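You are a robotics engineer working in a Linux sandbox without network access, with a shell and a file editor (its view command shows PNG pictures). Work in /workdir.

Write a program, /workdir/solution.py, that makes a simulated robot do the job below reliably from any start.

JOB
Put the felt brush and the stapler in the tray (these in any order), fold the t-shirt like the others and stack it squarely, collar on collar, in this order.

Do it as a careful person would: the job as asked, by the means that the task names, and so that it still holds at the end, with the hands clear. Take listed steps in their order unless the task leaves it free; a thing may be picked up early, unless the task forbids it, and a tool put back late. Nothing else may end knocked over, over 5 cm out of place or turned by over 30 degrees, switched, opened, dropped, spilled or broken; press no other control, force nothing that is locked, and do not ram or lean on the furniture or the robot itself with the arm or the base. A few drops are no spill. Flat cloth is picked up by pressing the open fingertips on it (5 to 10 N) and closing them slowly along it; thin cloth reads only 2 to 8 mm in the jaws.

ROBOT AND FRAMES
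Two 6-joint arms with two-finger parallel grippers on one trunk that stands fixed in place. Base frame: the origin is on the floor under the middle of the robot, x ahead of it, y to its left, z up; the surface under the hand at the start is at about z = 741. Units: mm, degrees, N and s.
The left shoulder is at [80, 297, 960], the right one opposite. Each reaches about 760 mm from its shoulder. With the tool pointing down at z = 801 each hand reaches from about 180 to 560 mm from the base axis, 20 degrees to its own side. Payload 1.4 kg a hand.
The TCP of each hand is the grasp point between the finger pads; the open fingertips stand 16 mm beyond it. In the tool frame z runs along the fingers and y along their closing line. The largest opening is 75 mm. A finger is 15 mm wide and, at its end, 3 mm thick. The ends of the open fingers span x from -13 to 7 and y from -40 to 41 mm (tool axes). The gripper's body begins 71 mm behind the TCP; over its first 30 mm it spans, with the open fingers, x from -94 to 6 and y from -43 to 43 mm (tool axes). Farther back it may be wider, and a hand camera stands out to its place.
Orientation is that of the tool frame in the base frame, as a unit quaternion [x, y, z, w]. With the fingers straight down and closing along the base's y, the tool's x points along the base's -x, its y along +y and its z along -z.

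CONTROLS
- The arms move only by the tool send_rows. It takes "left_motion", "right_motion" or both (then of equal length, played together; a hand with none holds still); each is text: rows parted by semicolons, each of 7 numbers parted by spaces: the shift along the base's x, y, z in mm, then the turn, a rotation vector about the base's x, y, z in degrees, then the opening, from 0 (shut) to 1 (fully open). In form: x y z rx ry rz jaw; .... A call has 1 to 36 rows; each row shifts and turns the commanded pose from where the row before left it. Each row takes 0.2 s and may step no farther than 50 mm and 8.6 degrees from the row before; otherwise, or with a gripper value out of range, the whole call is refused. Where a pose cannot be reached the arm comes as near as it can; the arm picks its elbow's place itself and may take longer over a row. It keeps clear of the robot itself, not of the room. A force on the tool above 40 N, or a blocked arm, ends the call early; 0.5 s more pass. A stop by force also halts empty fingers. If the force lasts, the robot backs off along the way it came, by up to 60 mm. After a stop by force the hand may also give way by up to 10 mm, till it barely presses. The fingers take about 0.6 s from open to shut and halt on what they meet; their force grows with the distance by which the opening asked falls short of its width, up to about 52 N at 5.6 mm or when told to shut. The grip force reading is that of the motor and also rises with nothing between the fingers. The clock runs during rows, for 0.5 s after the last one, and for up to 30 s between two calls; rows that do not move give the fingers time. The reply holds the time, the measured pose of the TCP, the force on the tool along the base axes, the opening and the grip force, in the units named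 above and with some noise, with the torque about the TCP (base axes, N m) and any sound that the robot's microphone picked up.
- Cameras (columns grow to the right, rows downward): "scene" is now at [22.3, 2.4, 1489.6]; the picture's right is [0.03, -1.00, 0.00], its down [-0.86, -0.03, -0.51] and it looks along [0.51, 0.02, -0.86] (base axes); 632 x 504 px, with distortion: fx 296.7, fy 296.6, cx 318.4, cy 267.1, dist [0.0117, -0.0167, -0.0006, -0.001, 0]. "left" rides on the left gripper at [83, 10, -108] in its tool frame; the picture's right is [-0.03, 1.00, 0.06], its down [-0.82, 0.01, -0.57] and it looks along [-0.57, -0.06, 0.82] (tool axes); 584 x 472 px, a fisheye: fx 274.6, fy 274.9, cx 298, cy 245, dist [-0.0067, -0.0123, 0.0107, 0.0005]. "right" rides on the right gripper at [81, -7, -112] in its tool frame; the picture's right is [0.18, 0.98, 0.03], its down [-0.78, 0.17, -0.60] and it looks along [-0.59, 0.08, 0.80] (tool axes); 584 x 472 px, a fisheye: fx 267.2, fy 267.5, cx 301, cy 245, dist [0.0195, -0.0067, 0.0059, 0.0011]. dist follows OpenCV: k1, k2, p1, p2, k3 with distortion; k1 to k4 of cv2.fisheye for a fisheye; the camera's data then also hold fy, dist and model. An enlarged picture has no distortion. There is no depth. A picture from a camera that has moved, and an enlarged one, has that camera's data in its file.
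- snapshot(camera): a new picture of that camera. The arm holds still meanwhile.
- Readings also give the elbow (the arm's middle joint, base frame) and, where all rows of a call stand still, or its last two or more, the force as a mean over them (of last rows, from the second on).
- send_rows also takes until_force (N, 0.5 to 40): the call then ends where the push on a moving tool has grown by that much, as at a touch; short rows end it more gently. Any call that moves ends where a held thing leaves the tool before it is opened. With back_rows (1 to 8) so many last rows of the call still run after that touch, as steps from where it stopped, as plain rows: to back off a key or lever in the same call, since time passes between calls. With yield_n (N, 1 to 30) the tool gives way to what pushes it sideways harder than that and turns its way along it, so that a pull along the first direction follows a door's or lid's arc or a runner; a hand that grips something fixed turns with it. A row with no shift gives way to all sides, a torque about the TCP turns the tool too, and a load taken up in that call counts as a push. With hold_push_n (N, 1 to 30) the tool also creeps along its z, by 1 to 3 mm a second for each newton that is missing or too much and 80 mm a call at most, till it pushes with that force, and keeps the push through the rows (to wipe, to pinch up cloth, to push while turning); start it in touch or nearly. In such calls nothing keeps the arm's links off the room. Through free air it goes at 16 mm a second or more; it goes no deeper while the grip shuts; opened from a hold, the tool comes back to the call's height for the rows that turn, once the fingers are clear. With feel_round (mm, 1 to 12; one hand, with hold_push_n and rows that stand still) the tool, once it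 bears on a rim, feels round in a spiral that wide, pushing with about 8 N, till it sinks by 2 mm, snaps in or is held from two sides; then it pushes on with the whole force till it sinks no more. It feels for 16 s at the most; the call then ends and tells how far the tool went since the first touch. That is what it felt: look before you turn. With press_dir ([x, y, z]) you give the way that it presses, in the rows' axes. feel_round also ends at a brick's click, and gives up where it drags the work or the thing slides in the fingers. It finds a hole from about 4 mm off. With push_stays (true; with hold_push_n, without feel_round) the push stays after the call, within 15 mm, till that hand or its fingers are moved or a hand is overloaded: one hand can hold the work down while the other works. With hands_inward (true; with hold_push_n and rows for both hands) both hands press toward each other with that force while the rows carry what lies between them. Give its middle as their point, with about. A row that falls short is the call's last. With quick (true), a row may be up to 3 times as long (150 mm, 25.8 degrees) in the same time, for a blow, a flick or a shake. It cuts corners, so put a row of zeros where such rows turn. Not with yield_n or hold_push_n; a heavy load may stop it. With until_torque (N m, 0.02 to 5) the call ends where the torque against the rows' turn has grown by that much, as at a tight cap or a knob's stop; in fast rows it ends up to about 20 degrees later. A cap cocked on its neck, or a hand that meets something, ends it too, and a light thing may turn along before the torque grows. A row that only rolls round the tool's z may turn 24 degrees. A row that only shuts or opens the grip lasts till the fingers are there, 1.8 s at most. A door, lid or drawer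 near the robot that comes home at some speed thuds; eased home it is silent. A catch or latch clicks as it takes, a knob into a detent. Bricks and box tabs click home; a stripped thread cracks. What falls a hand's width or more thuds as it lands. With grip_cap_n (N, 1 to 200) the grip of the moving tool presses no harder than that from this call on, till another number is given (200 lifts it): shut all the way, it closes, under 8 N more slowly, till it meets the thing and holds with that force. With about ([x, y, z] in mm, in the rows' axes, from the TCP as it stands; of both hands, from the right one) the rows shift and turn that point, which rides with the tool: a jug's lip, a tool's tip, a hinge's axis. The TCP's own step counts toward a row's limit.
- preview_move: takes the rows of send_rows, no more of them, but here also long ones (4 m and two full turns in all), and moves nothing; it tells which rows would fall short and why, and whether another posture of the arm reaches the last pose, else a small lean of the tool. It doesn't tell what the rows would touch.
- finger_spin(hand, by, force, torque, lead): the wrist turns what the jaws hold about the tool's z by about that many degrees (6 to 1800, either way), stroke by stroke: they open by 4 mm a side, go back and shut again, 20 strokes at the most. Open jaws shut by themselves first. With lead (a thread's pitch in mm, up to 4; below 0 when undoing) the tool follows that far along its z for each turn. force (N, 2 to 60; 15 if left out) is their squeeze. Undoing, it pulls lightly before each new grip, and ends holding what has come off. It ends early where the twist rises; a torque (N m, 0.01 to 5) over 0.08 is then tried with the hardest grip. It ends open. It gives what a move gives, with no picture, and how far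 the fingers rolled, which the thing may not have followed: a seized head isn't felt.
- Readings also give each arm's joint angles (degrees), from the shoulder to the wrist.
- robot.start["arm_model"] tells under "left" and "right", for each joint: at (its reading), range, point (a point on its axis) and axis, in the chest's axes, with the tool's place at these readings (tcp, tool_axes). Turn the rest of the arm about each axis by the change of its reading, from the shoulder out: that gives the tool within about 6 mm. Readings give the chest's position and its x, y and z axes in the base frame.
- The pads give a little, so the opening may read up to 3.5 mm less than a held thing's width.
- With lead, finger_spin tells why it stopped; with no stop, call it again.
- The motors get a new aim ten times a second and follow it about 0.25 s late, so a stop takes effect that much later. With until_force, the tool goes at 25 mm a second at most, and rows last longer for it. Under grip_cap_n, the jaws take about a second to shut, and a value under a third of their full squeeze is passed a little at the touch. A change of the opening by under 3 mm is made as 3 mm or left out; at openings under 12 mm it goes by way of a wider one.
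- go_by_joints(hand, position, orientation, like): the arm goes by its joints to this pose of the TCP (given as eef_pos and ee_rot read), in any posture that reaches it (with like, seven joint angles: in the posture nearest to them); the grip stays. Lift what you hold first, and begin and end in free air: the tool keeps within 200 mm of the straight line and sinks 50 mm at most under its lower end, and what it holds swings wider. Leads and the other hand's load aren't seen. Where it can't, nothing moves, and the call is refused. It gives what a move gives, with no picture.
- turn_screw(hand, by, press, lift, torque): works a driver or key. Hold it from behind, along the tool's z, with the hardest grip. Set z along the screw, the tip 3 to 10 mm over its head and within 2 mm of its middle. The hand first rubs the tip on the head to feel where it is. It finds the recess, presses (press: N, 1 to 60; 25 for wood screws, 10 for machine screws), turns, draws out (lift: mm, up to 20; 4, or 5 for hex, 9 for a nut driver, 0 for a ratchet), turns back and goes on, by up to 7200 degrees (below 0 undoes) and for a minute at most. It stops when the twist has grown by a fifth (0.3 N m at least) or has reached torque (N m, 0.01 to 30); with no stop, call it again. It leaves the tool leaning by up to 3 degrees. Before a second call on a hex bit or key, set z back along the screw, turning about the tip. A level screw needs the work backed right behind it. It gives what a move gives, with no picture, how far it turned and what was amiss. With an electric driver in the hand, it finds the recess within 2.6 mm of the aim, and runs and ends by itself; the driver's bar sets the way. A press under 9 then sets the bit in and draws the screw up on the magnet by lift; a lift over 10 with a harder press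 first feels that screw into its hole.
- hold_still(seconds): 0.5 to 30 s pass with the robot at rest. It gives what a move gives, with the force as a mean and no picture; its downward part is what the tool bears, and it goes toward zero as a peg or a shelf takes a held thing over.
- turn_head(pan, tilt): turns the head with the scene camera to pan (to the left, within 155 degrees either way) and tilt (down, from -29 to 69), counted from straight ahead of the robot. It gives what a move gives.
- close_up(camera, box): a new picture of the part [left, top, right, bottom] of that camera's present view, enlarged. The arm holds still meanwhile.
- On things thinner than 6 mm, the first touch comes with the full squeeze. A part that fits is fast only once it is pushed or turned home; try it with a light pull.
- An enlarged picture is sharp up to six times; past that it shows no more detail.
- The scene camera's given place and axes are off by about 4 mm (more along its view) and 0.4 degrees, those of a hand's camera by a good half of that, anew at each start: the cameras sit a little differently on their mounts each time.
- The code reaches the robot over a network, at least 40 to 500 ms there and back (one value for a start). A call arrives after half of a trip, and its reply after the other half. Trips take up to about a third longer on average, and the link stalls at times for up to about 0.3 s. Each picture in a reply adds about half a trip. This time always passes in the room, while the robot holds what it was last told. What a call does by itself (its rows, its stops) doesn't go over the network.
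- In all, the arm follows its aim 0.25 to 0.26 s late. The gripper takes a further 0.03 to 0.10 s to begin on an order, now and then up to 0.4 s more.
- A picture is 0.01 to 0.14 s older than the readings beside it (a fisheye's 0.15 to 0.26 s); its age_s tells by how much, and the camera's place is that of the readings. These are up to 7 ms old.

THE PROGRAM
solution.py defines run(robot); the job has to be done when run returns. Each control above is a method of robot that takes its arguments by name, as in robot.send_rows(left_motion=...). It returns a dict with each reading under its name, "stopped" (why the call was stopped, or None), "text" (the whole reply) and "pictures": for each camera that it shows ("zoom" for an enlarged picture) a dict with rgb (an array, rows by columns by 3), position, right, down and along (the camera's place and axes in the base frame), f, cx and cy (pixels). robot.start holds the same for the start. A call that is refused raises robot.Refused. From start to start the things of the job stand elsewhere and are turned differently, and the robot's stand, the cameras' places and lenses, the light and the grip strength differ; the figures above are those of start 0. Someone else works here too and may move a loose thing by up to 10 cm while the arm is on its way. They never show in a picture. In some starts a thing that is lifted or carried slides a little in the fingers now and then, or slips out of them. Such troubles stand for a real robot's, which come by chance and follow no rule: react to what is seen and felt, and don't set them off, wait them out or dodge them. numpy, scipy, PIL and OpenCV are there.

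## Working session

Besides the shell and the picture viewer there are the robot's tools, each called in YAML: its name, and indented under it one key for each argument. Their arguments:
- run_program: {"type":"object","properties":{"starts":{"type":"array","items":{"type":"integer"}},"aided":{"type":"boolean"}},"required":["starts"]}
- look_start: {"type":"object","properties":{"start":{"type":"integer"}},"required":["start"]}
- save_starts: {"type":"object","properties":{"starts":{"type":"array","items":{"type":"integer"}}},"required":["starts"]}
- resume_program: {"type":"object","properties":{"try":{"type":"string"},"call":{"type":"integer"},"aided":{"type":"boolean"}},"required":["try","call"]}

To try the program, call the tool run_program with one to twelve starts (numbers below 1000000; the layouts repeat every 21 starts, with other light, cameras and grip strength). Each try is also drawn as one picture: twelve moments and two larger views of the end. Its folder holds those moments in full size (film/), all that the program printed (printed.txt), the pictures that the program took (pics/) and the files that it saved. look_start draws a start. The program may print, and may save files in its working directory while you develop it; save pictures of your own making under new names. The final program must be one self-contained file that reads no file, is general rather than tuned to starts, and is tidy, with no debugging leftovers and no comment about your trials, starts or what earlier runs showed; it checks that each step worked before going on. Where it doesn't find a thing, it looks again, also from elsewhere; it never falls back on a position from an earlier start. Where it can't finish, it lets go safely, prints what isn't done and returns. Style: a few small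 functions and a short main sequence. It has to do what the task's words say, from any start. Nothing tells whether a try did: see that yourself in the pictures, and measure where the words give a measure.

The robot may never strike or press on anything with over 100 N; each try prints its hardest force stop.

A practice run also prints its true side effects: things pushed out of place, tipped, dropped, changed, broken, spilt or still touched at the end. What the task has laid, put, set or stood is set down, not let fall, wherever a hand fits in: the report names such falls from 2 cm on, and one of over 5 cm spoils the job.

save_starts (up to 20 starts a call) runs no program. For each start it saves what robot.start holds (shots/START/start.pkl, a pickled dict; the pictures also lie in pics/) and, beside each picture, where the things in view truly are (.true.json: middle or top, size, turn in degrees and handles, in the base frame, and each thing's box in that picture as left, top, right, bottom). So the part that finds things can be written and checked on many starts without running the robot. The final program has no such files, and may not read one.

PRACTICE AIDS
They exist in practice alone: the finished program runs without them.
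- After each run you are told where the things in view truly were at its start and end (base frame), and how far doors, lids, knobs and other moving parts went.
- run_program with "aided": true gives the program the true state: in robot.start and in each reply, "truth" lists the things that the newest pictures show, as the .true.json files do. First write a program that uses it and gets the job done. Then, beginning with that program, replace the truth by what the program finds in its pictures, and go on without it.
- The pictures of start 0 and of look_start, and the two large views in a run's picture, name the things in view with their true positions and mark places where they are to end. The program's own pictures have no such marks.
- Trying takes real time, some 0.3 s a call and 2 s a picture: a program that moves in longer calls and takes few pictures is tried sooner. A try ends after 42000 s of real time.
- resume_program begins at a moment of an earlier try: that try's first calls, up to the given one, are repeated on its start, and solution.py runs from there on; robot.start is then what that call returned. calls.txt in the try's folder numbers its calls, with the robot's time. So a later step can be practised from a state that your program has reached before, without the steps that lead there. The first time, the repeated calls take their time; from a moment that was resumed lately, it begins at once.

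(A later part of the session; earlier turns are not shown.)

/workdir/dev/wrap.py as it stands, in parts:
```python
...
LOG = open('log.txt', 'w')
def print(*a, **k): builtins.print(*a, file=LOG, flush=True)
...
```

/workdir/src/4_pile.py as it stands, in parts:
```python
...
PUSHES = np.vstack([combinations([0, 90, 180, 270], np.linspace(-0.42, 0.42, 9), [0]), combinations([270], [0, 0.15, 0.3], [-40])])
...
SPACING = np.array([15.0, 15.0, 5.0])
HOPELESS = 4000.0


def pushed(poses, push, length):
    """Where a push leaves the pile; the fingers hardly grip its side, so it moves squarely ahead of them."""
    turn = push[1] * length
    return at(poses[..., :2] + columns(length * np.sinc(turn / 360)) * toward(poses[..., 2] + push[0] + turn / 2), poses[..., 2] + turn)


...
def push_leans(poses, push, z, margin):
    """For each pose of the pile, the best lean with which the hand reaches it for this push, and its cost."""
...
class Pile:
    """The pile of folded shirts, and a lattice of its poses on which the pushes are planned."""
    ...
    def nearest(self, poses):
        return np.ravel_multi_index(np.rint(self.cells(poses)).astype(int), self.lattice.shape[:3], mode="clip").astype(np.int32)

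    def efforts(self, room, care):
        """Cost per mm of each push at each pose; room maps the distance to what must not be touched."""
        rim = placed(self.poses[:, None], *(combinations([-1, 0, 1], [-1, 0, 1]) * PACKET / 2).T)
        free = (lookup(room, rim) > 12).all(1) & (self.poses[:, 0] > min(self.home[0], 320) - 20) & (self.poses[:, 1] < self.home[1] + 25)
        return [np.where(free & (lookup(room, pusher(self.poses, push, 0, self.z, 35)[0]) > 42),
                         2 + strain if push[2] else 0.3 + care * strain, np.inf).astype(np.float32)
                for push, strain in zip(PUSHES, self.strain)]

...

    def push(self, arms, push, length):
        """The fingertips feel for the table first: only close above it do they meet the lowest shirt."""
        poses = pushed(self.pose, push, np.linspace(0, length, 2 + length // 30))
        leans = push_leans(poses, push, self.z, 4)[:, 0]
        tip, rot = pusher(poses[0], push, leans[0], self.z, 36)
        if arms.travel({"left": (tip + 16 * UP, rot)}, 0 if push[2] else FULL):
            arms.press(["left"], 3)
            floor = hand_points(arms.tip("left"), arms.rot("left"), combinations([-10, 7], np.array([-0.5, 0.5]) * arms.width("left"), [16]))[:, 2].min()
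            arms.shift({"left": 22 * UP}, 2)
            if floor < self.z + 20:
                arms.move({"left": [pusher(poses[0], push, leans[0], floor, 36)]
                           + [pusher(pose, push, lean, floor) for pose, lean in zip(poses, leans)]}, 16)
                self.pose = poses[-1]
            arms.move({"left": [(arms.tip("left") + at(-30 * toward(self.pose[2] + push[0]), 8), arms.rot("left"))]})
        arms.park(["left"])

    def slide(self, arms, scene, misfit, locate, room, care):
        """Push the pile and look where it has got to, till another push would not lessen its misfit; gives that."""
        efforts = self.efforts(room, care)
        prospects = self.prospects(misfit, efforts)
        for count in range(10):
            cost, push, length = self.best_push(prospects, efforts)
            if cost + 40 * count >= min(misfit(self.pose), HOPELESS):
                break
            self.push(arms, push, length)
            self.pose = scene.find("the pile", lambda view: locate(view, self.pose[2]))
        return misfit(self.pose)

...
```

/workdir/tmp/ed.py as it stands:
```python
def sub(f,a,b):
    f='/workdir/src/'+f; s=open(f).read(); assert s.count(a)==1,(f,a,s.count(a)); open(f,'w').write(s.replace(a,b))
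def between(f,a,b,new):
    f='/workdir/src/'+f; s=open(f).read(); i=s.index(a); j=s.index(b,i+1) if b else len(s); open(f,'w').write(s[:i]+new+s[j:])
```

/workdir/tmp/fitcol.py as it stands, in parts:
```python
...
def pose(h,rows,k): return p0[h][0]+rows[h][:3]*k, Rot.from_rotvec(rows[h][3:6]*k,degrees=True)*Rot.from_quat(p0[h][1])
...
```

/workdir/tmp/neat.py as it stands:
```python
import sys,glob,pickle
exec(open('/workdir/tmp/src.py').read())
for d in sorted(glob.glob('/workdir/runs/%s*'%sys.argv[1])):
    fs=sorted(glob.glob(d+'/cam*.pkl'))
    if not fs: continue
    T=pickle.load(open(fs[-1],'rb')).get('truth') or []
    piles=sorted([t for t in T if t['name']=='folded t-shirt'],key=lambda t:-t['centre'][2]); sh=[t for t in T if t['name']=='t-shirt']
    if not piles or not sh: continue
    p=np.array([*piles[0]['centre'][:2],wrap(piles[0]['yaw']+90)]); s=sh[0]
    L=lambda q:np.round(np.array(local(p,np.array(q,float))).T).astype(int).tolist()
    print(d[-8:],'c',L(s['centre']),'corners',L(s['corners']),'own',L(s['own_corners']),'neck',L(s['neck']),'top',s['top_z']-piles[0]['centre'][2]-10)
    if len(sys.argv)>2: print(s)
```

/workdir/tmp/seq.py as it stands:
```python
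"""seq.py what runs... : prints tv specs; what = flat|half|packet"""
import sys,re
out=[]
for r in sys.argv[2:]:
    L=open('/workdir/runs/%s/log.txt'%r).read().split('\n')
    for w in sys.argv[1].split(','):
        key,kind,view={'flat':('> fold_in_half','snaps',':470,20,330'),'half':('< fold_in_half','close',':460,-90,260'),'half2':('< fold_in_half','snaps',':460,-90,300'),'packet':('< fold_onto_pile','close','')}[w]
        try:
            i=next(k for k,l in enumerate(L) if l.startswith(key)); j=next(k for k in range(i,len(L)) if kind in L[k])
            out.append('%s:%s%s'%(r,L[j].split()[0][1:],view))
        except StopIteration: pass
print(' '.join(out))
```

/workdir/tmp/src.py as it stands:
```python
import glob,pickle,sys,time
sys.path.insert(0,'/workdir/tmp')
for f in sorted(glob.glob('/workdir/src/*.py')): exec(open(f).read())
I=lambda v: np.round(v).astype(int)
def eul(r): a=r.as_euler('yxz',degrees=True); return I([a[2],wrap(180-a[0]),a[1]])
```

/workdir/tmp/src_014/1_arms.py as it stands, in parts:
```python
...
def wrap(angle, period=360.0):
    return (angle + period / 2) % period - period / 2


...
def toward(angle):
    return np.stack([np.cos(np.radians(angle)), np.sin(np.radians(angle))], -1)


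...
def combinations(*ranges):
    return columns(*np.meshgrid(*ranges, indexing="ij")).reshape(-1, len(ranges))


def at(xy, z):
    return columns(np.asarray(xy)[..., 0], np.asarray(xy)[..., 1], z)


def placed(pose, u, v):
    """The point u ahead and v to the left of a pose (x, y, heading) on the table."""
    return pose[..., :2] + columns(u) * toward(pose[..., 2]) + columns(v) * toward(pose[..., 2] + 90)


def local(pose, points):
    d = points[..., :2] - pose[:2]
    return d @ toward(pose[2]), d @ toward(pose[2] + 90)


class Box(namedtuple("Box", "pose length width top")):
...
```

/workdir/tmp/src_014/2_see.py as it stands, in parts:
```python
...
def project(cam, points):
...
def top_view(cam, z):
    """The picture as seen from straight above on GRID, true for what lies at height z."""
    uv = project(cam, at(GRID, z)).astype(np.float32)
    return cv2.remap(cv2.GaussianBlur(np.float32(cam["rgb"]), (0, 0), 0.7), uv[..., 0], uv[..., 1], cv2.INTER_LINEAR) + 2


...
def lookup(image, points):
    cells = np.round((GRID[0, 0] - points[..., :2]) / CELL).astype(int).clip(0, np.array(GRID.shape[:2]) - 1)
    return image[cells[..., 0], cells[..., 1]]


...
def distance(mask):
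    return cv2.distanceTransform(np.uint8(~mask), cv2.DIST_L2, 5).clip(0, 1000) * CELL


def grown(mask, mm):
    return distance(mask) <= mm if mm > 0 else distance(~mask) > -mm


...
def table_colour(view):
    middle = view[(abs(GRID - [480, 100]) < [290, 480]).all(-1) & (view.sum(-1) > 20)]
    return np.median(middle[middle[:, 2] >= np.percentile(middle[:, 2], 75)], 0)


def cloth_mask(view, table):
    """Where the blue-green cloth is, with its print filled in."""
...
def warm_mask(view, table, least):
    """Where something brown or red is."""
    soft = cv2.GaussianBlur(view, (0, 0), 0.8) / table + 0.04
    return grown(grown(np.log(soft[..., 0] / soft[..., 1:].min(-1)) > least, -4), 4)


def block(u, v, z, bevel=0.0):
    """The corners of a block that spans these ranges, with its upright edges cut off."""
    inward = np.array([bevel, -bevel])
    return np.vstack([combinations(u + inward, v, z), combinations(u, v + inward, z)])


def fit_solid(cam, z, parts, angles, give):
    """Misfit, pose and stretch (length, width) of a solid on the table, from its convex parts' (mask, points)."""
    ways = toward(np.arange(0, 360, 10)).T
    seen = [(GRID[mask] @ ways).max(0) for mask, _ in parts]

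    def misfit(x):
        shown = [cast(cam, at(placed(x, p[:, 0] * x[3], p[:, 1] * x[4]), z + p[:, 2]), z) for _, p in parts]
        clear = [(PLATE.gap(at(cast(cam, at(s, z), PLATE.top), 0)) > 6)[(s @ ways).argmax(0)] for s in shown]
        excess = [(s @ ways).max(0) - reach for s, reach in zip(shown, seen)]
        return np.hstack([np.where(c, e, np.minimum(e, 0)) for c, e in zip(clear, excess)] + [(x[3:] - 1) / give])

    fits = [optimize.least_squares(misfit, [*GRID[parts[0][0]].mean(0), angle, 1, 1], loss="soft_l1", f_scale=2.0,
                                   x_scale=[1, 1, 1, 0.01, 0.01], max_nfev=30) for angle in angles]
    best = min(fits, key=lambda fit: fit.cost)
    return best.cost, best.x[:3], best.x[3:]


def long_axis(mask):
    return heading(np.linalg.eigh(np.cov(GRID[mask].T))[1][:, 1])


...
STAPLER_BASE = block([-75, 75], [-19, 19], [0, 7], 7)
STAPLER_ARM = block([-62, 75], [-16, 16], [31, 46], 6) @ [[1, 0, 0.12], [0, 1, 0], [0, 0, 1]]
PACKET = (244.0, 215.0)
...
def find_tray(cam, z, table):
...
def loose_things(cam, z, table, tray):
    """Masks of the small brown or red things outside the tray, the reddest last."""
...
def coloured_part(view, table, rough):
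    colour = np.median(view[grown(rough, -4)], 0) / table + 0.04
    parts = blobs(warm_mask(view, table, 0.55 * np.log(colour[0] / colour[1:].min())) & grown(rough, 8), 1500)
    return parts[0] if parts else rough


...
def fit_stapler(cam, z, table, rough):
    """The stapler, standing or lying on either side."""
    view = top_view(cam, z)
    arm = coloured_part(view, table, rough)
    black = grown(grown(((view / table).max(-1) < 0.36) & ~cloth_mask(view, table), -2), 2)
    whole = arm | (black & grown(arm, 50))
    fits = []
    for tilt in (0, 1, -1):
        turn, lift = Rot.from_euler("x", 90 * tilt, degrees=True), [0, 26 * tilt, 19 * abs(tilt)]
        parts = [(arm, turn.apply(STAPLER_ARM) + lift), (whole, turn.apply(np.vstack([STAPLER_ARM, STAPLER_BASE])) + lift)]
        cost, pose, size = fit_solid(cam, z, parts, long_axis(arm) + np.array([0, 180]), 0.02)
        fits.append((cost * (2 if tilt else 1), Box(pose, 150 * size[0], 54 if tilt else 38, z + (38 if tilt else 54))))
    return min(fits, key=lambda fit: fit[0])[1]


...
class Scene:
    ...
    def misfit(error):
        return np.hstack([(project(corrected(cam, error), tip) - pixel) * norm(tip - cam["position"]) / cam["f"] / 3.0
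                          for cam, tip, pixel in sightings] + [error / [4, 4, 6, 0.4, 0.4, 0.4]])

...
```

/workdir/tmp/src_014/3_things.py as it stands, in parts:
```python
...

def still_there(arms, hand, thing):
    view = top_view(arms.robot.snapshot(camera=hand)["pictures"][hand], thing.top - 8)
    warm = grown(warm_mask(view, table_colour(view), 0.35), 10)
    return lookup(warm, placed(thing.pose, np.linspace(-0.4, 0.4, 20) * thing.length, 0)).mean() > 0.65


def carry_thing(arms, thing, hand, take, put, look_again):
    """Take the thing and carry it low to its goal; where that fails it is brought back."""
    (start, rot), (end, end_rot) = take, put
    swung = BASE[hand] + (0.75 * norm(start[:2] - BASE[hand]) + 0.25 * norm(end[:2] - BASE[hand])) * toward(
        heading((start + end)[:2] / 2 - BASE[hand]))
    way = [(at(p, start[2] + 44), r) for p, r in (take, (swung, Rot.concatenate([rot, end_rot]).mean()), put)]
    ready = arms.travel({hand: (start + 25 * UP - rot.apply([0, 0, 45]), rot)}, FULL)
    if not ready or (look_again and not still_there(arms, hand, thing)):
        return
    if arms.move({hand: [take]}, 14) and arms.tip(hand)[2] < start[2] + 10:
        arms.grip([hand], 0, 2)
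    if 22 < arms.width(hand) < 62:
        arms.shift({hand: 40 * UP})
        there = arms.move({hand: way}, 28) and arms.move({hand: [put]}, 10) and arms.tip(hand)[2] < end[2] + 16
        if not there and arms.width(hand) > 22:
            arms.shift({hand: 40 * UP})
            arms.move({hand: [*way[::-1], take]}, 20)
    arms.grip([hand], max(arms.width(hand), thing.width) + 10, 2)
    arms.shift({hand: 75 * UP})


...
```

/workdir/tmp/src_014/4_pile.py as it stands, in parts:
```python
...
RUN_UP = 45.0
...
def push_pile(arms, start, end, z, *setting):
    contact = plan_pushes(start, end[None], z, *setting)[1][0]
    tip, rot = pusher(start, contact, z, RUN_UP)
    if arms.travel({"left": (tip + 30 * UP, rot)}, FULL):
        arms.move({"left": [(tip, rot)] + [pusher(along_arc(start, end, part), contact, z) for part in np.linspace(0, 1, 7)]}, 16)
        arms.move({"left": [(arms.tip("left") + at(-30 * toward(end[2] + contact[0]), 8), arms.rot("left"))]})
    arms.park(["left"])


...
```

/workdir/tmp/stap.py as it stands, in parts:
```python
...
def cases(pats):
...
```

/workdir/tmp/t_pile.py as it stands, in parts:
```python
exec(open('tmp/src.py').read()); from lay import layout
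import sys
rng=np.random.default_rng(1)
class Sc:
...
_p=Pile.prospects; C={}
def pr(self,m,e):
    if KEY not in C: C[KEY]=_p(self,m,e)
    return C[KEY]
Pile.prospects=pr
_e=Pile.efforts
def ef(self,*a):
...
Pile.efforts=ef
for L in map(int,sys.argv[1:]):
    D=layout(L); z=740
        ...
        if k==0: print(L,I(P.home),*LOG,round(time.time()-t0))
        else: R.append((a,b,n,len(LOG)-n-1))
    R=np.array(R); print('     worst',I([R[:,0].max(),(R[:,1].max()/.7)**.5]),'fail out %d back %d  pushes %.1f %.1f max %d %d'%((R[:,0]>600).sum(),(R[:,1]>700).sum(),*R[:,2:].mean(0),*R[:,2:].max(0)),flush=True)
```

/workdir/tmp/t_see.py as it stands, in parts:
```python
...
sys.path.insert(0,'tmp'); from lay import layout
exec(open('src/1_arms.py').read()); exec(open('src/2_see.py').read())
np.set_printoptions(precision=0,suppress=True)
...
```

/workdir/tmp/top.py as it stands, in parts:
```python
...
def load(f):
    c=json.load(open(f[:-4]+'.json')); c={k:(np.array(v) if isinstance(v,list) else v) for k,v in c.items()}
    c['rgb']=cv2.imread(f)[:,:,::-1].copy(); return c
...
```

```bash
cd /workdir && sed -i "s#f='src/4_pile.py'#f='4_pile.py'#" tmp/e.py && python3 tmp/e.py && cat > tmp/e.py <<'E'
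exec(open('/workdir/tmp/ed.py').read())
f='4_pile.py'
between(f,"    def efforts(","    def push(self, arms",'''    def risk(self, poses, push, room):
        """Cost per mm for nearing the table's edge, or the loose shirt, to which room maps the distance."""
        rim = placed(poses[:, None], *(combinations([-1, 0, 1], [-1, 0, 1]) * PACKET / 2).T)
        hand = placed(at(poses, poses[:, 2] + push[0]), -PACKET[int(push[0] // 90 % 2)] / 2 - RUN_UP, -105 * push[1])
        excess = [20 - lookup(room, rim).min(1), 55 - lookup(room, hand),
                  min(self.home[0], 320) - 15 - poses[:, 0], poses[:, 1] - max(self.home[1], 385) - 15]
        return 0.3 + 0.02 * (np.maximum(excess, 0) ** 2).sum(0)

    def prospects(self, misfit, room, care):
        """The cost still to be expected after a push that aims at each pose, given that pushes stray."""
        passed = [self.nearest(pushed(self.poses, push, np.arange(0, 181, 15)[:, None])) for push in PUSHES]
        costs = [100 + 15 * np.cumsum(np.float32(self.risk(self.poses, push, room) + care * strain)[cells], 0)
                 for push, strain, cells in zip(PUSHES, self.strain, passed)]
        value = np.minimum(misfit(self.poses), HOPELESS)
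        for _ in range(8):
            expected = ndimage.gaussian_filter(value.reshape(self.lattice.shape[:3]), 0.6, mode="nearest")
            value = np.min([value] + [(cost + expected.ravel()[cells])[1:].min(0) for cost, cells in zip(costs, passed)], 0)
        return expected

    def best_push(self, prospects, room, care):
        lengths, options = np.arange(0, 181, 5), []
        for push in PUSHES:
            ends = pushed(self.pose, push, lengths)
            rate = self.risk(ends, push, room) + care * push_leans(ends, push, self.z, 5)[:, 1]
            costs = 100 + 5 * np.cumsum(rate) + ndimage.map_coordinates(prospects, self.cells(ends), order=1, cval=HOPELESS)
            options += [(cost, push, length) for cost, length in zip(costs[3:], lengths[3:])]
        return min(options, key=lambda option: option[0])

''')
sub(f,'''        efforts = self.efforts(room, care)
        prospects = self.prospects(misfit, efforts)
''','''        prospects = self.prospects(misfit, room, care)
''')
sub(f,"self.best_push(prospects, efforts)","self.best_push(prospects, room, care)")
sub(f,"HOPELESS = 4000.0","HOPELESS = 4000.0\nRUN_UP = 34.0")
s=open('/workdir/src/'+f).read().replace(", 36)",", RUN_UP)"); open('/workdir/src/'+f,'w').write(s)
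s=open('/workdir/tmp/t_pile.py').read()
s=s.replace("def pr(self,m,e):","def pr(self,*a):").replace("_p(self,m,e)","_p(self,*a)")
i=s.index("_e=Pile.efforts"); j=s.index("for L in map"); s=s[:i]+s[j:]
s=s.replace("        else: R.append","        else:\n          if V and (a>600 or b>700): print('   F',int(a),int(b),*LOG)\n          R.append").replace("import sys\n","import sys,os\nV=os.environ.get('V')\n")
open('/workdir/tmp/t_pile.py','w').write(s)
E
python3 tmp/e.py; (python3 tmp/t_pile.py 20 18 15 17 > tmp/o1 & python3 tmp/t_pile.py 4 11 8 16 > tmp/o2; wait; cat tmp/o1 tmp/o2 | sed 's/ l-16..-16//g')
```

```text
20 [313 334   7] n90 k0.4 L50>[298 381  28] n270 k0.1 L130>[372 275  42] n0 k0.3 L65>[412 326  62] | n180 k-0.2 L90 l-8..-16>[358 255  43] n90 k-0.4 L90>[321 335   5] 8
     worst [214  21] fail out 0 back 0  pushes 3.1 2.1 max 4 3
18 [494 483 -15] n270 k0.2 L180 l16..-16>[506 307  23] n90 k0.3 L55 l16..16>[477 353  40] n180 k0.3 L80 l16..-16>[429 290  65] | n90 k-0.4 L180 l0..-16>[352 439 -10] n0 k-0.2 L105>[449 401 -32] n90 k0.2 L90>[484 483 -13] 8
     worst [117  27] fail out 0 back 0  pushes 3.2 3.5 max 5 5
15 [352 367  -8] n270 k0.4 L100 l-16..0>[374 272  34] n0 k0.4 L70>[420 324  63] | n180 k-0.3 L70 l0..-8>[377 269  41] n90 k-0.4 L110>[344 370  -5] 8
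     worst [190  25] fail out 0 back 0  pushes 2.1 2.3 max 3 4
17 [257 479  -2] n0 k-0.1 L165>[419 449 -19] n270 k0.4 L155 l-8..-16>[452 306  46] n180 k0.4 L45 l0..-16>[427 269  65] | n90 k-0.2 L150 l0..-16>[315 366  33] n90 k-0.3 L115>[286 475  -3] n180 k0.0 L30>[256 477  -3] 8
     worst [281  24] fail out 0 back 0  pushes 3.0 2.5 max 4 3
4 [416 357   8] n270 k0.4 L80>[449 285  42] n180 k0.4 L40 l0..-16>[423 255  58] | n0 k-0.4 L35>[445 282  44] n90 k-0.4 L85 l-8..-16>[409 357   8] 8
     worst [223  22] fail out 0 back 0  pushes 2.3 2.2 max 3 3
11 [406 369 -20] n90 k0.4 L30>[413 398  -7] n270 k0.4 L120>[449 287  43] n180 k0.4 L40 l0..-16>[424 256  60] | n90 k-0.4 L45 l0..-16>[389 285  41] n270 k-0.4 L40>[411 251  24] n90 k-0.3 L125>[401 373 -15] 8
     worst [430  25] fail out 0 back 0  pushes 3.2 3.0 max 4 4
8 [354 572  -5] n270 k0.2 L180 l0..-16>[396 400  33] n270 k0.3 L70>[445 350  55] n180 k0.2 L45 l0..-16>[422 311  64] | n90 k-0.4 L155 l0..-16>[345 436  -1] n90 k0.0 L135>[347 571  -1] 8
     worst [257  20] fail out 0 back 0  pushes 2.6 2.7 max 3 4
16 [347 418 -20] n270 k0.4 L125 l-16..16>[360 298  32] n270 k0.2 L30>[378 274  39] n0 k0.3 L70>[422 327  61] | n180 k-0.3 L90 l0..-8>[361 262  32] n90 k-0.3 L165>[343 420 -19] 8
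     worst [266  25] fail out 0 back 0  pushes 2.6 2.6 max 3 4
```

```bash
cd /workdir && python3 tmp/neat.py 014; S=$(python3 tmp/seq.py packet 014_start105 014_start107 014_start110 014_start112 014_start113 014_start115 014_start119 014_start120); python3 tmp/tv.py tmp/a.png 4 360 $S
```

```text
start105 c [-46, -20] corners [[-113, 71], [-155, -92], [90, -115], [81, 97]] own [[-96, -33], [-51, 60], [21, 35], [19, -49]] neck [97, -11] top 53.0
start107 c [0, -4] corners [[-122, 84], [-72, -91], [130, -104], [110, 97]] own [[102, 6], [127, -63], [43, 20], [30, -43]] neck [113, 2] top 55.0
start108 c [82, -425] corners [[-180, -247], [-174, -612], [214, -698], [206, -149]] own [[-180, -247], [-174, -612], [214, -698], [206, -149]] neck [307, -422] top -34.0
start110 c [-2, -6] corners [[-129, 77], [-113, -81], [123, -106], [98, 99]] own [[86, 5], [123, -68], [51, 26], [15, -36]] neck [115, -4] top 36.0
start112 c [-20, 1] corners [[-125, 92], [-119, -67], [101, -91], [93, 93]] own [[101, 16], [106, -12], [-5, 21], [-11, -19]] neck [77, 9] top 57.0
start113 c [-9, -11] corners [[-126, 71], [-123, -89], [113, -111], [93, 99]] own [[84, -12], [114, -80], [3, 26], [43, -25]] neck [103, -23] top 41.0
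start115 c [-4, -1] corners [[-125, 90], [-104, -81], [110, -116], [111, 109]] own [[79, 15], [93, -31], [47, 24], [31, -22]] neck [124, 0] top 47.0
start119 c [-12, 4] corners [[-111, 109], [-124, -79], [108, -102], [99, 99]] own [[92, 7], [109, -50], [21, 49], [4, -40]] neck [111, 2] top 40.0
start120 c [-16, 2] corners [[-130, 94], [-138, -71], [92, -112], [104, 101]] own [[86, 15], [80, -3], [22, 34], [19, -49]] neck [108, 1] top 42.0
start122 c [3, 84] corners [[-95, 149], [-62, 22], [146, 76], [97, 170]] own [[98, 98], [106, 152], [57, 52], [39, 113]] neck [119, 83] top 403.0
start125 c [-3, 75] corners [[-108, 122], [-126, 70], [136, 47], [137, 69]] own [[106, 85], [138, 56], [59, 68], [6, 126]] neck [100, 59] top 404.0
```

View /workdir/tmp/a.png

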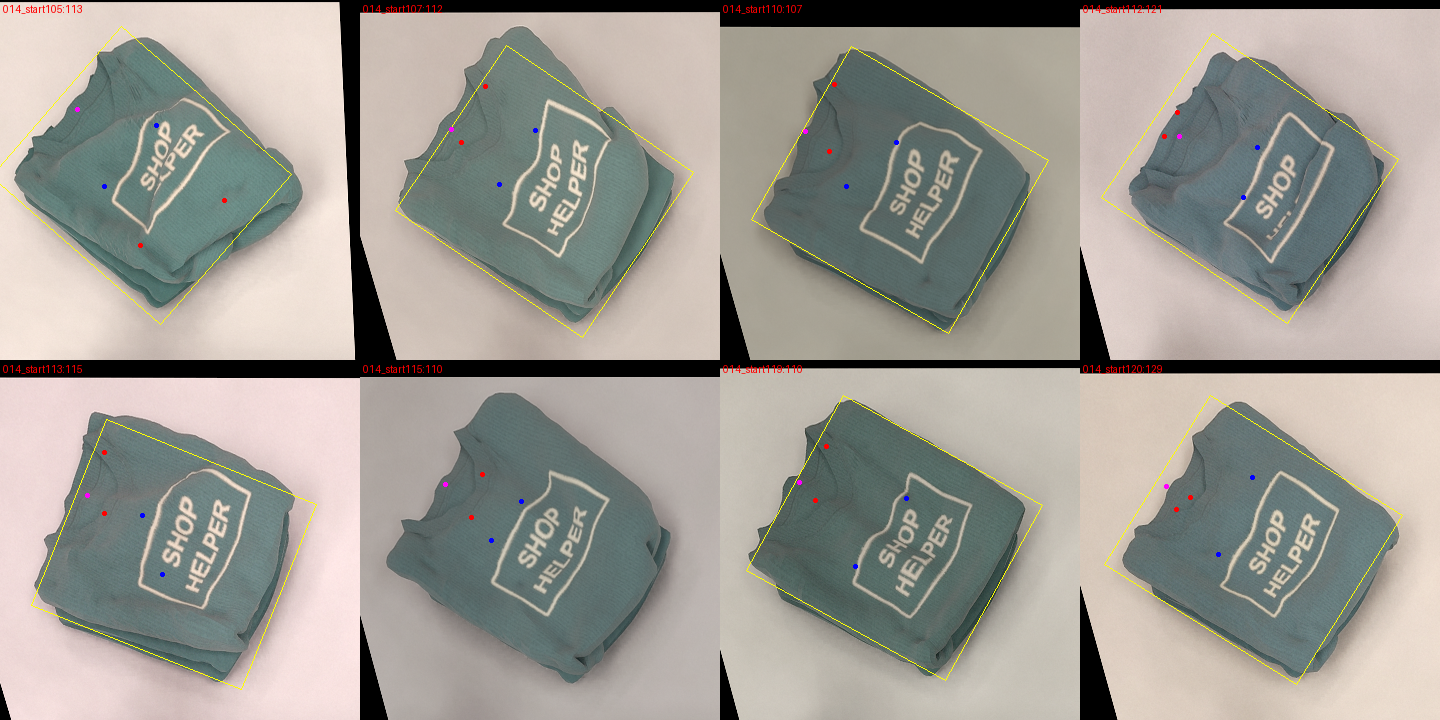

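```bash
cd /workdir && cat tmp/stap.py tmp/t_grasp.py && cat > tmp/e.py <<'E'
exec(open('/workdir/tmp/ed.py').read())
f='2_see.py'
sub(f,'''loss="soft_l1", f_scale=2.0,
                                   x_scale=[1, 1, 1, 0.01, 0.01], max_nfev=30) for angle in angles]''','''loss="soft_l1", f_scale=2.0, max_nfev=30,
                                   x_scale=[1, 1, 1, 0.01, 0.01], bounds=([-np.inf] * 3 + [0.9] * 2, [np.inf] * 3 + [1.1] * 2))
            for angle in angles]''')
sub(f,"block([-62, 75], [-16, 16], [31, 46], 6) @ [[1, 0, 0.12], [0, 1, 0], [0, 0, 1]]","block([-69, 69], [-17, 17], [29, 52], 6)")
sub(f,'''    black = grown(grown(((view / table).max(-1) < 0.36) & ~cloth_mask(view, table), -2), 2)
''','''    shade = cv2.GaussianBlur(view, (0, 0), 0.6) / table
    black = grown(grown((shade.max(-1) < 0.3) & (shade[..., 1] < 1.2 * shade[..., 0]), -2), 2)
''')
sub(f,"long_axis(arm) + np.array([0, 180]), 0.02)","[long_axis(arm)], 0.02)")
E
python3 tmp/stap.py 014 | tail -30; python3 tmp/e.py; echo; python3 tmp/stap.py 014 | tail -30
```

```text
import sys,glob,re,pickle
exec(open('/workdir/tmp/src.py').read())
from PIL import Image, ImageDraw
def cases(pats):
    for pat in pats:
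      for d in sorted(glob.glob('/workdir/runs/%s*'%pat)):
        L=open(d+'/log.txt').read().split('\n')
        for i,l in enumerate(L):
            if l.startswith('= fit_stapler'):
                try:
                    wide,zoom=[pickle.load(open(d+'/cam%03d.pkl'%int(L[k].split()[0][1:]),'rb')) for k in (next(k for k in range(i,0,-1) if 'snaps' in L[k]),i-1)]
                except Exception: continue
                z=float(re.search(r', ([\d.]+)\)',next(L[k] for k in range(i,0,-1) if 'find_tray' in L[k])).group(1))-30
                t=[t for t in (zoom.get('truth') or wide.get('truth') or []) if t['name']=='stapler']
                if t: yield d[14:]+':'+L[i-1].split()[0][1:],wide,zoom,z,t[0]
if __name__=='__main__':
  for name,wide,zoom,z,t in cases(sys.argv[1:]):
    table=table_colour(top_view(wide,z)); tray=find_tray(wide,z,table); rough=loose_things(wide,z,table,tray)[-1]
    b=fit_stapler(zoom,z,table,rough); p=np.array([*t['centre'][:2],wrap(t['yaw'],180)]); u,v=local(p,b.pose)
    print(name,np.round(p),'tilt',t.get('tilt'),'size',t.get('size'),'| du %.0f dv %.0f da %.0f len %.0f w %d'%(u,v,wrap(b.pose[2]-p[2],180),b.length,b.width))
import sys,glob,json
exec(open('/workdir/tmp/src.py').read())
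for s in range(21):
    T=json.load(open(glob.glob('/workdir/shots/%d/pics/*scene.true.json'%s)[0])); T=T['things'] if isinstance(T,dict) else T
    t=[t for t in T if t['name']=='stapler'][0]; p=np.array([*t['centre'][:2],t['yaw']]); z=741
    pl=[t for t in T if t['name']=='folded t-shirt'][0]
    boxes=[Box(np.zeros(3),4000,4000,z),Box(np.array([*pl['centre'][:2],pl['yaw']+90]),*PACKET,z+45)]
    d=p[:2]-BASE['left']; o='%2d %s r %.0f rel %.0f'%(s,np.round(p),norm(d),wrap(p[2]-heading(d),180))
    r=plan_grasp('left',Box(p,150,38,z+54),np.array([380,0,0.]),3,boxes)
    if r:
        a=r[1][1].as_euler('yxz',degrees=True); o+=' | u %.0f h %.0f skew %.0f lean %.0f roll %.0f play %.0f'%(local(p,r[1][0])[0],r[1][0][2]-z,wrap(a[2]-p[2],180),wrap(180-a[0]),a[1],hand_gap(r[1][0],r[1][1],75,[Box(p,150,38,z+54)]))
    print(o)
014_start105:35 [596. 554.  29.] tilt 0 size [144.0, 36.0, 31.0] | du -1 dv -0 da -0 len 130 w 38
014_start105:47 [364. -87.  -2.] tilt 0 size [144.0, 36.0, 31.0] | du 11 dv 3 da -2 len 154 w 38
014_start107:33 [674. 476.   3.] tilt 0 size [150.0, 38.0, 32.0] | du 19 dv 5 da -1 len 148 w 38
014_start107:45 [ 377. -114.    1.] tilt 0 size [150.0, 38.0, 32.0] | du 12 dv 1 da 1 len 147 w 38
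014_start108:33 [709. 410. -69.] tilt 0 size [142.0, 36.0, 30.0] | du 9 dv -4 da 2 len 136 w 38
014_start108:38 [709. 410. -69.] tilt 0 size [142.0, 36.0, 30.0] | du 9 dv -4 da 2 len 136 w 38
014_start108:46 [739. 427. -61.] tilt 91 size [142.0, 36.0, 30.0] | du 10 dv 3 da 4 len 130 w 38
014_start108:51 [739. 427. -61.] tilt 91 size [142.0, 36.0, 30.0] | du 10 dv 3 da 4 len 130 w 38
014_start108:59 [743. 430. -64.] tilt 91 size [142.0, 36.0, 30.0] | du -2 dv 5 da -13 len 137 w 38
014_start110:35 [663. 438.  57.] tilt 0 size [160.0, 41.0, 34.0] | du -7 dv 8 da 1 len 152 w 38
014_start110:47 [387.  18.  -1.] tilt 0 size [160.0, 41.0, 34.0] | du 9 dv 1 da 1 len 170 w 38
014_start112:34 [529. 527.  73.] tilt 0 size [159.0, 40.0, 34.0] | du -6 dv -7 da -0 len 151 w 38
014_start112:46 [392.   5.  -2.] tilt 0 size [159.0, 40.0, 34.0] | du -55 dv -7 da 2 len 336 w 38
014_start112:51 [392.   5.  -2.] tilt 0 size [159.0, 40.0, 34.0] | du -55 dv -8 da 2 len 336 w 38
014_start113:36 [680. 580.  52.] tilt 0 size [154.0, 39.0, 33.0] | du 10 dv 7 da 1 len 146 w 38
014_start113:48 [341.  47.   2.] tilt 0 size [154.0, 39.0, 33.0] | du 13 dv 11 da 1 len 162 w 38
014_start115:35 [739. 298.  26.] tilt 0 size [152.0, 39.0, 32.0] | du -11 dv 4 da -0 len 139 w 38
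014_start115:47 [421.  70.   0.] tilt 0 size [152.0, 39.0, 32.0] | du 9 dv 4 da 0 len 159 w 38
014_start119:37 [782. 330.  18.] tilt 0 size [158.0, 40.0, 34.0] | du -2 dv 9 da -1 len 156 w 38
014_start119:49 [368.  62.   1.] tilt 0 size [158.0, 40.0, 34.0] | du 13 dv 6 da 1 len 170 w 38
014_start120:37 [616. 319.   3.] tilt 0 size [149.0, 38.0, 32.0] | du -15 dv -7 da -2 len 145 w 38
014_start120:48 [601. 237.   9.] tilt 2 size [149.0, 38.0, 32.0] | du -13 dv -5 da -3 len 144 w 38
014_start120:60 [ 397. -117.   -8.] tilt 0 size [149.0, 38.0, 32.0] | du 12 dv -7 da -0 len 157 w 38
014_start122:36 [639. 417.  -8.] tilt 0 size [146.0, 37.0, 31.0] | du -10 dv -6 da -1 len 134 w 38
014_start122:48 [379.  -9.   2.] tilt 0 size [146.0, 37.0, 31.0] | du 9 dv -2 da -0 len 153 w 38
014_start123:34 [681. 455.  68.] tilt 0 size [147.0, 37.0, 31.0] | du -12 dv 6 da 2 len 134 w 38
014_start123:46 [413. -17.   1.] tilt 0 size [147.0, 37.0, 31.0] | du 6 dv 1 da -0 len 153 w 38
014_start125:35 [532. 402.  77.] tilt 0 size [151.0, 38.0, 32.0] | du -0 dv -1 da 1 len 143 w 38
014_start125:47 [378.  43.   3.] tilt 0 size [151.0, 38.0, 32.0] | du 10 dv 2 da 1 len 165 w 38

014_start105:35 [596. 554.  29.] tilt 0 size [144.0, 36.0, 31.0] | du 4 dv -0 da 1 len 137 w 38
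014_start105:47 [364. -87.  -2.] tilt 0 size [144.0, 36.0, 31.0] | du 3 dv 4 da -1 len 137 w 38
014_start107:33 [674. 476.   3.] tilt 0 size [150.0, 38.0, 32.0] | du 7 dv 2 da -6 len 135 w 38
014_start107:45 [ 377. -114.    1.] tilt 0 size [150.0, 38.0, 32.0] | du 5 dv 1 da 3 len 135 w 38
014_start108:33 [709. 410. -69.] tilt 0 size [142.0, 36.0, 30.0] | du 3 dv -6 da -6 len 135 w 38
014_start108:38 [709. 410. -69.] tilt 0 size [142.0, 36.0, 30.0] | du 3 dv -6 da -6 len 135 w 38
014_start108:46 [739. 427. -61.] tilt 91 size [142.0, 36.0, 30.0] | du 3 dv -6 da 1 len 135 w 38
014_start108:51 [739. 427. -61.] tilt 91 size [142.0, 36.0, 30.0] | du 4 dv -0 da 1 len 135 w 38
014_start108:59 [743. 430. -64.] tilt 91 size [142.0, 36.0, 30.0] | du 5 dv -4 da 4 len 135 w 38
014_start110:35 [663. 438.  57.] tilt 0 size [160.0, 41.0, 34.0] | du -2 dv 8 da -1 len 160 w 38
014_start110:47 [387.  18.  -1.] tilt 0 size [160.0, 41.0, 34.0] | du -6 dv 1 da 0 len 165 w 38
014_start112:34 [529. 527.  73.] tilt 0 size [159.0, 40.0, 34.0] | du -1 dv -6 da -2 len 160 w 38
014_start112:46 [392.   5.  -2.] tilt 0 size [159.0, 40.0, 34.0] | du 2 dv -3 da 0 len 165 w 38
014_start112:51 [392.   5.  -2.] tilt 0 size [159.0, 40.0, 34.0] | du 2 dv -3 da 0 len 165 w 38
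014_start113:36 [680. 580.  52.] tilt 0 size [154.0, 39.0, 33.0] | du 15 dv 8 da 0 len 155 w 38
014_start113:48 [341.  47.   2.] tilt 0 size [154.0, 39.0, 33.0] | du 2 dv 10 da 0 len 152 w 38
014_start115:35 [739. 298.  26.] tilt 0 size [152.0, 39.0, 32.0] | du -6 dv 4 da -0 len 147 w 38
014_start115:47 [421.  70.   0.] tilt 0 size [152.0, 39.0, 32.0] | du -3 dv 2 da -0 len 148 w 38
014_start119:37 [782. 330.  18.] tilt 0 size [158.0, 40.0, 34.0] | du 4 dv 9 da -0 len 165 w 38
014_start119:49 [368.  62.   1.] tilt 0 size [158.0, 40.0, 34.0] | du -2 dv 5 da 0 len 165 w 38
014_start120:37 [616. 319.   3.] tilt 0 size [149.0, 38.0, 32.0] | du -9 dv -7 da -1 len 149 w 38
014_start120:48 [601. 237.   9.] tilt 2 size [149.0, 38.0, 32.0] | du -7 dv -6 da -1 len 147 w 38
014_start120:60 [ 397. -117.   -8.] tilt 0 size [149.0, 38.0, 32.0] | du 1 dv -6 da 0 len 144 w 38
014_start122:36 [639. 417.  -8.] tilt 0 size [146.0, 37.0, 31.0] | du -5 dv -6 da 1 len 139 w 38
014_start122:48 [379.  -9.   2.] tilt 0 size [146.0, 37.0, 31.0] | du -1 dv -2 da 0 len 141 w 38
014_start123:34 [681. 455.  68.] tilt 0 size [147.0, 37.0, 31.0] | du -7 dv 6 da -0 len 140 w 38
014_start123:46 [413. -17.   1.] tilt 0 size [147.0, 37.0, 31.0] | du -5 dv 1 da -0 len 139 w 38
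014_start125:35 [532. 402.  77.] tilt 0 size [151.0, 38.0, 32.0] | du 5 dv -0 da -1 len 149 w 38
014_start125:47 [378.  43.   3.] tilt 0 size [151.0, 38.0, 32.0] | du 0 dv 2 da 0 len 149 w 38
```

```bash
cd /workdir && cat > tmp/stapv.py <<'E'
import sys
want=sys.argv[1:]; sys.argv=['x']
__name__='m'
exec(open('/workdir/tmp/stap.py').read())
ims=[]
for name,wide,zoom,z,t in cases(sorted({w.split(':')[0] for w in want})):
    if name not in want: continue
    table=table_colour(top_view(wide,z)); tray=find_tray(wide,z,table); rough=loose_things(wide,z,table,tray)[-1]
    view=top_view(zoom,z); arm=coloured_part(view,table,rough); shade=cv2.GaussianBlur(view,(0,0),0.6)/table
    black=grown(grown((shade.max(-1)<0.3)&(shade[...,1]<1.2*shade[...,0]),-2),2)
    i,j=np.argwhere(arm).mean(0).astype(int); S=np.s_[max(i-50,0):max(i-50,0)+100,j-50:j+50]
    a=cv2.resize(np.uint8(view[S].clip(0,255)),(300,300),interpolation=cv2.INTER_CUBIC); m=cv2.resize(np.uint8(np.dstack([arm,black,shade.max(-1)<0.4])[S]*255),(300,300),interpolation=0)
    ims.append(np.vstack([a,m]))
Image.fromarray(np.hstack(ims)).save('/workdir/tmp/a.png')
E
python3 tmp/stapv.py 014_start107:33 014_start108:33 014_start107:45 014_start113:36
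```

```text
(no output)
```

View /workdir/tmp/a.png

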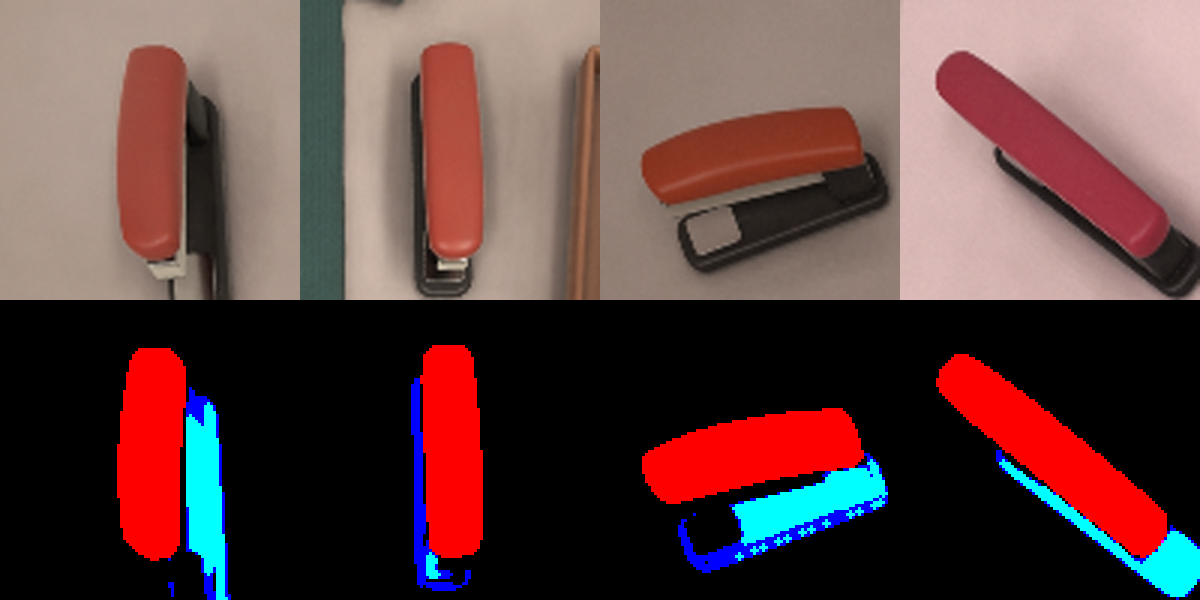

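```bash
cd /workdir && sed -i 's/shade.max(-1) < 0.3)/shade.max(-1) < 0.48)/; s/fit_solid(cam, z, parts, \[long_axis(arm)\], 0.02)/fit_solid(cam, z, parts, long_axis(arm) + np.array([0, 180]), 0.02)/' src/2_see.py && cat > tmp/stap2.py <<'E'
import sys
sys.argv=['x']; __name__='m'
exec(open('/workdir/tmp/stap.py').read())
C=[]
for name,wide,zoom,z,t in cases(['014','011']):
    if t.get('tilt',0)>10: continue
    table=table_colour(top_view(wide,z)); tray=find_tray(wide,z,table); rough=loose_things(wide,z,table,tray)[-1]
    C.append((name,zoom,z,table,rough,t))
for nm,M in (('flat',block([-69,69],[-17,17],[29,52],6)),('s.08',block([-69,69],[-17,17],[30,50],6)@[[1,0,0.08],[0,1,0],[0,0,1]]),('s.12',block([-69,69],[-17,17],[30,48],6)@[[1,0,0.12],[0,1,0],[0,0,1]])):
    STAPLER_ARM=M; R=[]
    for name,zoom,z,table,rough,t in C:
        b=fit_stapler(zoom,z,table,rough); p=np.array([*t['centre'][:2],wrap(t['yaw'],180)])
        R.append((*local(p,b.pose),wrap(b.pose[2]-p[2],180),b.length-t['size'][0],b.width-38))
    R=np.array(R); print(nm,len(R),'mean',R.mean(0).round(1),'sd',R.std(0).round(1),'max',abs(R).max(0).round(1),flush=True)
E
python3 tmp/stap2.py
```

```text
flat 47 mean [ 1.4  0.2 -0.4 -1.9  0. ] sd [5.4 5.4 1.6 6.4 0. ] max [16.5 10.5  6.3 15.   0. ]
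s.08 47 mean [ 1.8  0.3  0.1 -3.5  0. ] sd [5.5 5.4 0.9 7.1 0. ] max [15.4 10.4  2.9 16.   0. ]
s.12 47 mean [ 1.5  0.4  0.3 -3.7  0. ] sd [5.7 5.4 1.  7.4 0. ] max [15.7 10.4  2.9 16.   0. ]
```

```bash
cd /workdir && cat > tmp/e.py <<'E'
exec(open('/workdir/tmp/ed.py').read())
f='2_see.py'
sub(f,"block([-69, 69], [-17, 17], [29, 52], 6)","block([-69, 69], [-17, 17], [30, 50], 6) @ [[1, 0, 0.08], [0, 1, 0], [0, 0, 1]]")
f='3_things.py'
between(f,"def still_there(","def carry_thing(",'''def seen_aside(cam, thing):
    """How far to its own left a hand's camera sees the thing's coloured top; None where it no longer lies there."""
    warm = warm_mask(np.float32(cam["rgb"]) + 2, table_colour(top_view(cam, thing.top - 40)), 0.35)
    u, v, depth = block(np.array([-0.46, 0.46]) * thing.length, [-17, 17], [3, 21], 5).T

    def overlap(along, aside):
        pixels = project(cam, at(placed(thing.pose, u + along, v + aside), thing.top - depth))
        shown = cv2.fillConvexPoly(np.zeros(warm.shape, np.uint8), cv2.convexHull(np.int32(pixels)), 1) > 0
        return (warm & shown).sum() / (shown | (warm & grown(shown, 50))).sum()

    score, aside = max((overlap(along, aside), aside) for along, aside in combinations([-16, -8, 0, 8, 16], np.arange(-21, 22, 3)))
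    return aside if score > 0.5 else None


''')
E
python3 tmp/e.py; cat > tmp/aside.py <<'E'
import sys,glob,re,pickle
exec(open('/workdir/tmp/src.py').read())
from PIL import Image, ImageDraw
src=open('/workdir/src/3_things.py').read().replace("return aside if score > 0.5 else None","return aside,score,warm"); exec(src)
ims=[]
for pat in sys.argv[1:]:
  for d in sorted(glob.glob('/workdir/runs/%s*'%pat)):
    L=open(d+'/log.txt').read().split('\n')
    for i,l in enumerate(L):
        if re.search('snaps (left|right)',l):
            cam=pickle.load(open(d+'/cam%03d.pkl'%int(l.split()[0][1:]),'rb'))
            m=next(L[k] for k in range(i,0,-1) if L[k].startswith('= fit_')); v=list(map(float,re.findall(r'-?[\d.]+',m)))
            th=Box(np.array(v[:3]),min(v[3],165),*v[4:6]); t0=time.time(); a,s,w=seen_aside(cam,th)
            im=np.array(cam['rgb']).copy(); im[w^(grown(w,-4))]=[0,255,0]
            for aa,c in ((0,(0,0,255)),(a,(255,255,0))):
                u,vv,dp=block(np.array([-0.46,0.46])*th.length,[-17,17],[3,21],5).T
                cv2.polylines(im,[cv2.convexHull(np.int32(project(cam,at(placed(th.pose,u,vv+aa),th.top-dp))))],True,c,2)
            J=Image.fromarray(im[40:400,130:470]).resize((170,180)); ImageDraw.Draw(J).text((2,2),'%s %d %.2f'%(d[23:],a,s),fill=(255,0,0)); ims.append(J)
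W=Image.new('RGB',(170*9,180*((len(ims)+8)//9)))
for k,J in enumerate(ims): W.paste(J,(170*(k%9),180*(k//9)))
W.save('/workdir/tmp/a.png'); print(time.time()-t0)
E
python3 tmp/aside.py 014
```

```text
0.8134205341339111
```

View /workdir/tmp/a.png

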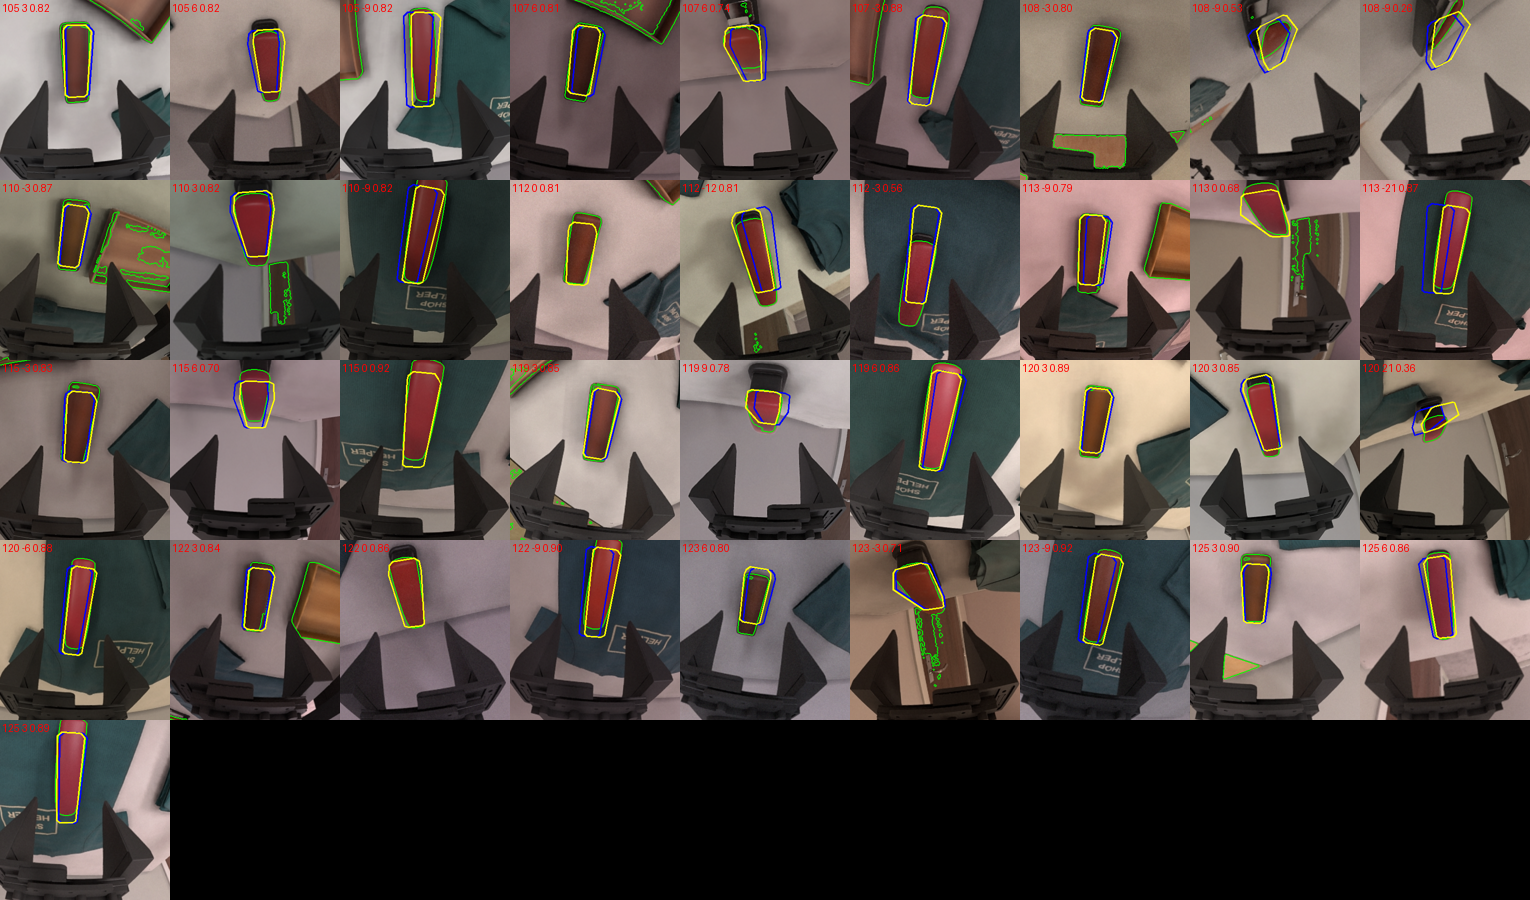

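```bash
cd /workdir && cat > tmp/aside2.py <<'E'
import sys,glob,re,pickle
exec(open('/workdir/tmp/src.py').read())
R=[]
for pat in sys.argv[1:]:
  for d in sorted(glob.glob('/workdir/runs/%s*'%pat)):
    L=open(d+'/log.txt').read().split('\n')
    for i,l in enumerate(L):
        if re.search('snaps right',l):
            ld=lambda l:pickle.load(open(d+'/cam%03d.pkl'%int(l.split()[0][1:]),'rb'))
            cam=ld(l)
            m=next(L[k] for k in range(i,0,-1) if L[k].startswith('= fit_')); v=list(map(float,re.findall(r'-?[\d.]+',m)))
            th=Box(np.array(v[:3]),min(v[3],165),*v[4:6]); a=seen_aside(cam,th)
            if a is None: continue
            a*=np.sign(toward(th.pose[2]+90)@np.array(cam['right'][:2]))
            T=ld(next(L[k] for k in range(i+1,len(L)) if 'snaps scene' in L[k]))['truth']; T={t['name']:t for t in T}
            tr=T['tray']; p=np.array([*tr['centre'][:2],wrap(tr['yaw']+90,180)]); br='brush' in m
            t=T['felt brush' if br else 'stapler']; u,vv=local(p,np.array(t['centre'],float))
            e=vv-(41-tr['size'][0]/2 if br else 26)
            if abs(e)<40: R.append((br,a,e,u)); print(d[-8:],'brush' if br else 'stapl','aside %.0f err %.0f u %.0f'%(a,e,u),end=' | ' if br else '\n')
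R=np.array(R)
for b in (0,1): r=R[R[:,0]==b]; print(b,np.polyfit(r[:,1],r[:,2],1),np.corrcoef(r[:,1],r[:,2])[0,1],r[:,2].std())
E
python3 tmp/aside2.py 014
```

```text
start105 brush aside -3 err 8 u 13 | start105 stapl aside 9 err 6 u 4
start107 brush aside -6 err 12 u 11 | start107 stapl aside 3 err 6 u -3
start108 brush aside 3 err 3 u 12 | start110 brush aside -3 err 5 u 13 | start110 stapl aside 9 err 5 u -12
start112 brush aside -0 err 0 u -8 | start113 brush aside -9 err 4 u 14 | start113 stapl aside 21 err 9 u -14
start115 brush aside 3 err 2 u 8 | start115 stapl aside -0 err -4 u -7
start119 brush aside -3 err -1 u 8 | start119 stapl aside -6 err -2 u -6
start120 brush aside -3 err 11 u 2 | start120 stapl aside 6 err 7 u -9
start122 brush aside 3 err 0 u 8 | start122 stapl aside 9 err 3 u -6
start123 brush aside -6 err 11 u 16 | start123 stapl aside 9 err 13 u -3
start125 brush aside -3 err 2 u 14 | start125 stapl aside -3 err -4 u -2
0 [0.54796261 0.69477961] 0.7479283579211337 5.334206507091117
1 [-0.59890976  3.40931104] -0.5019822687572384 4.414027977935211
```

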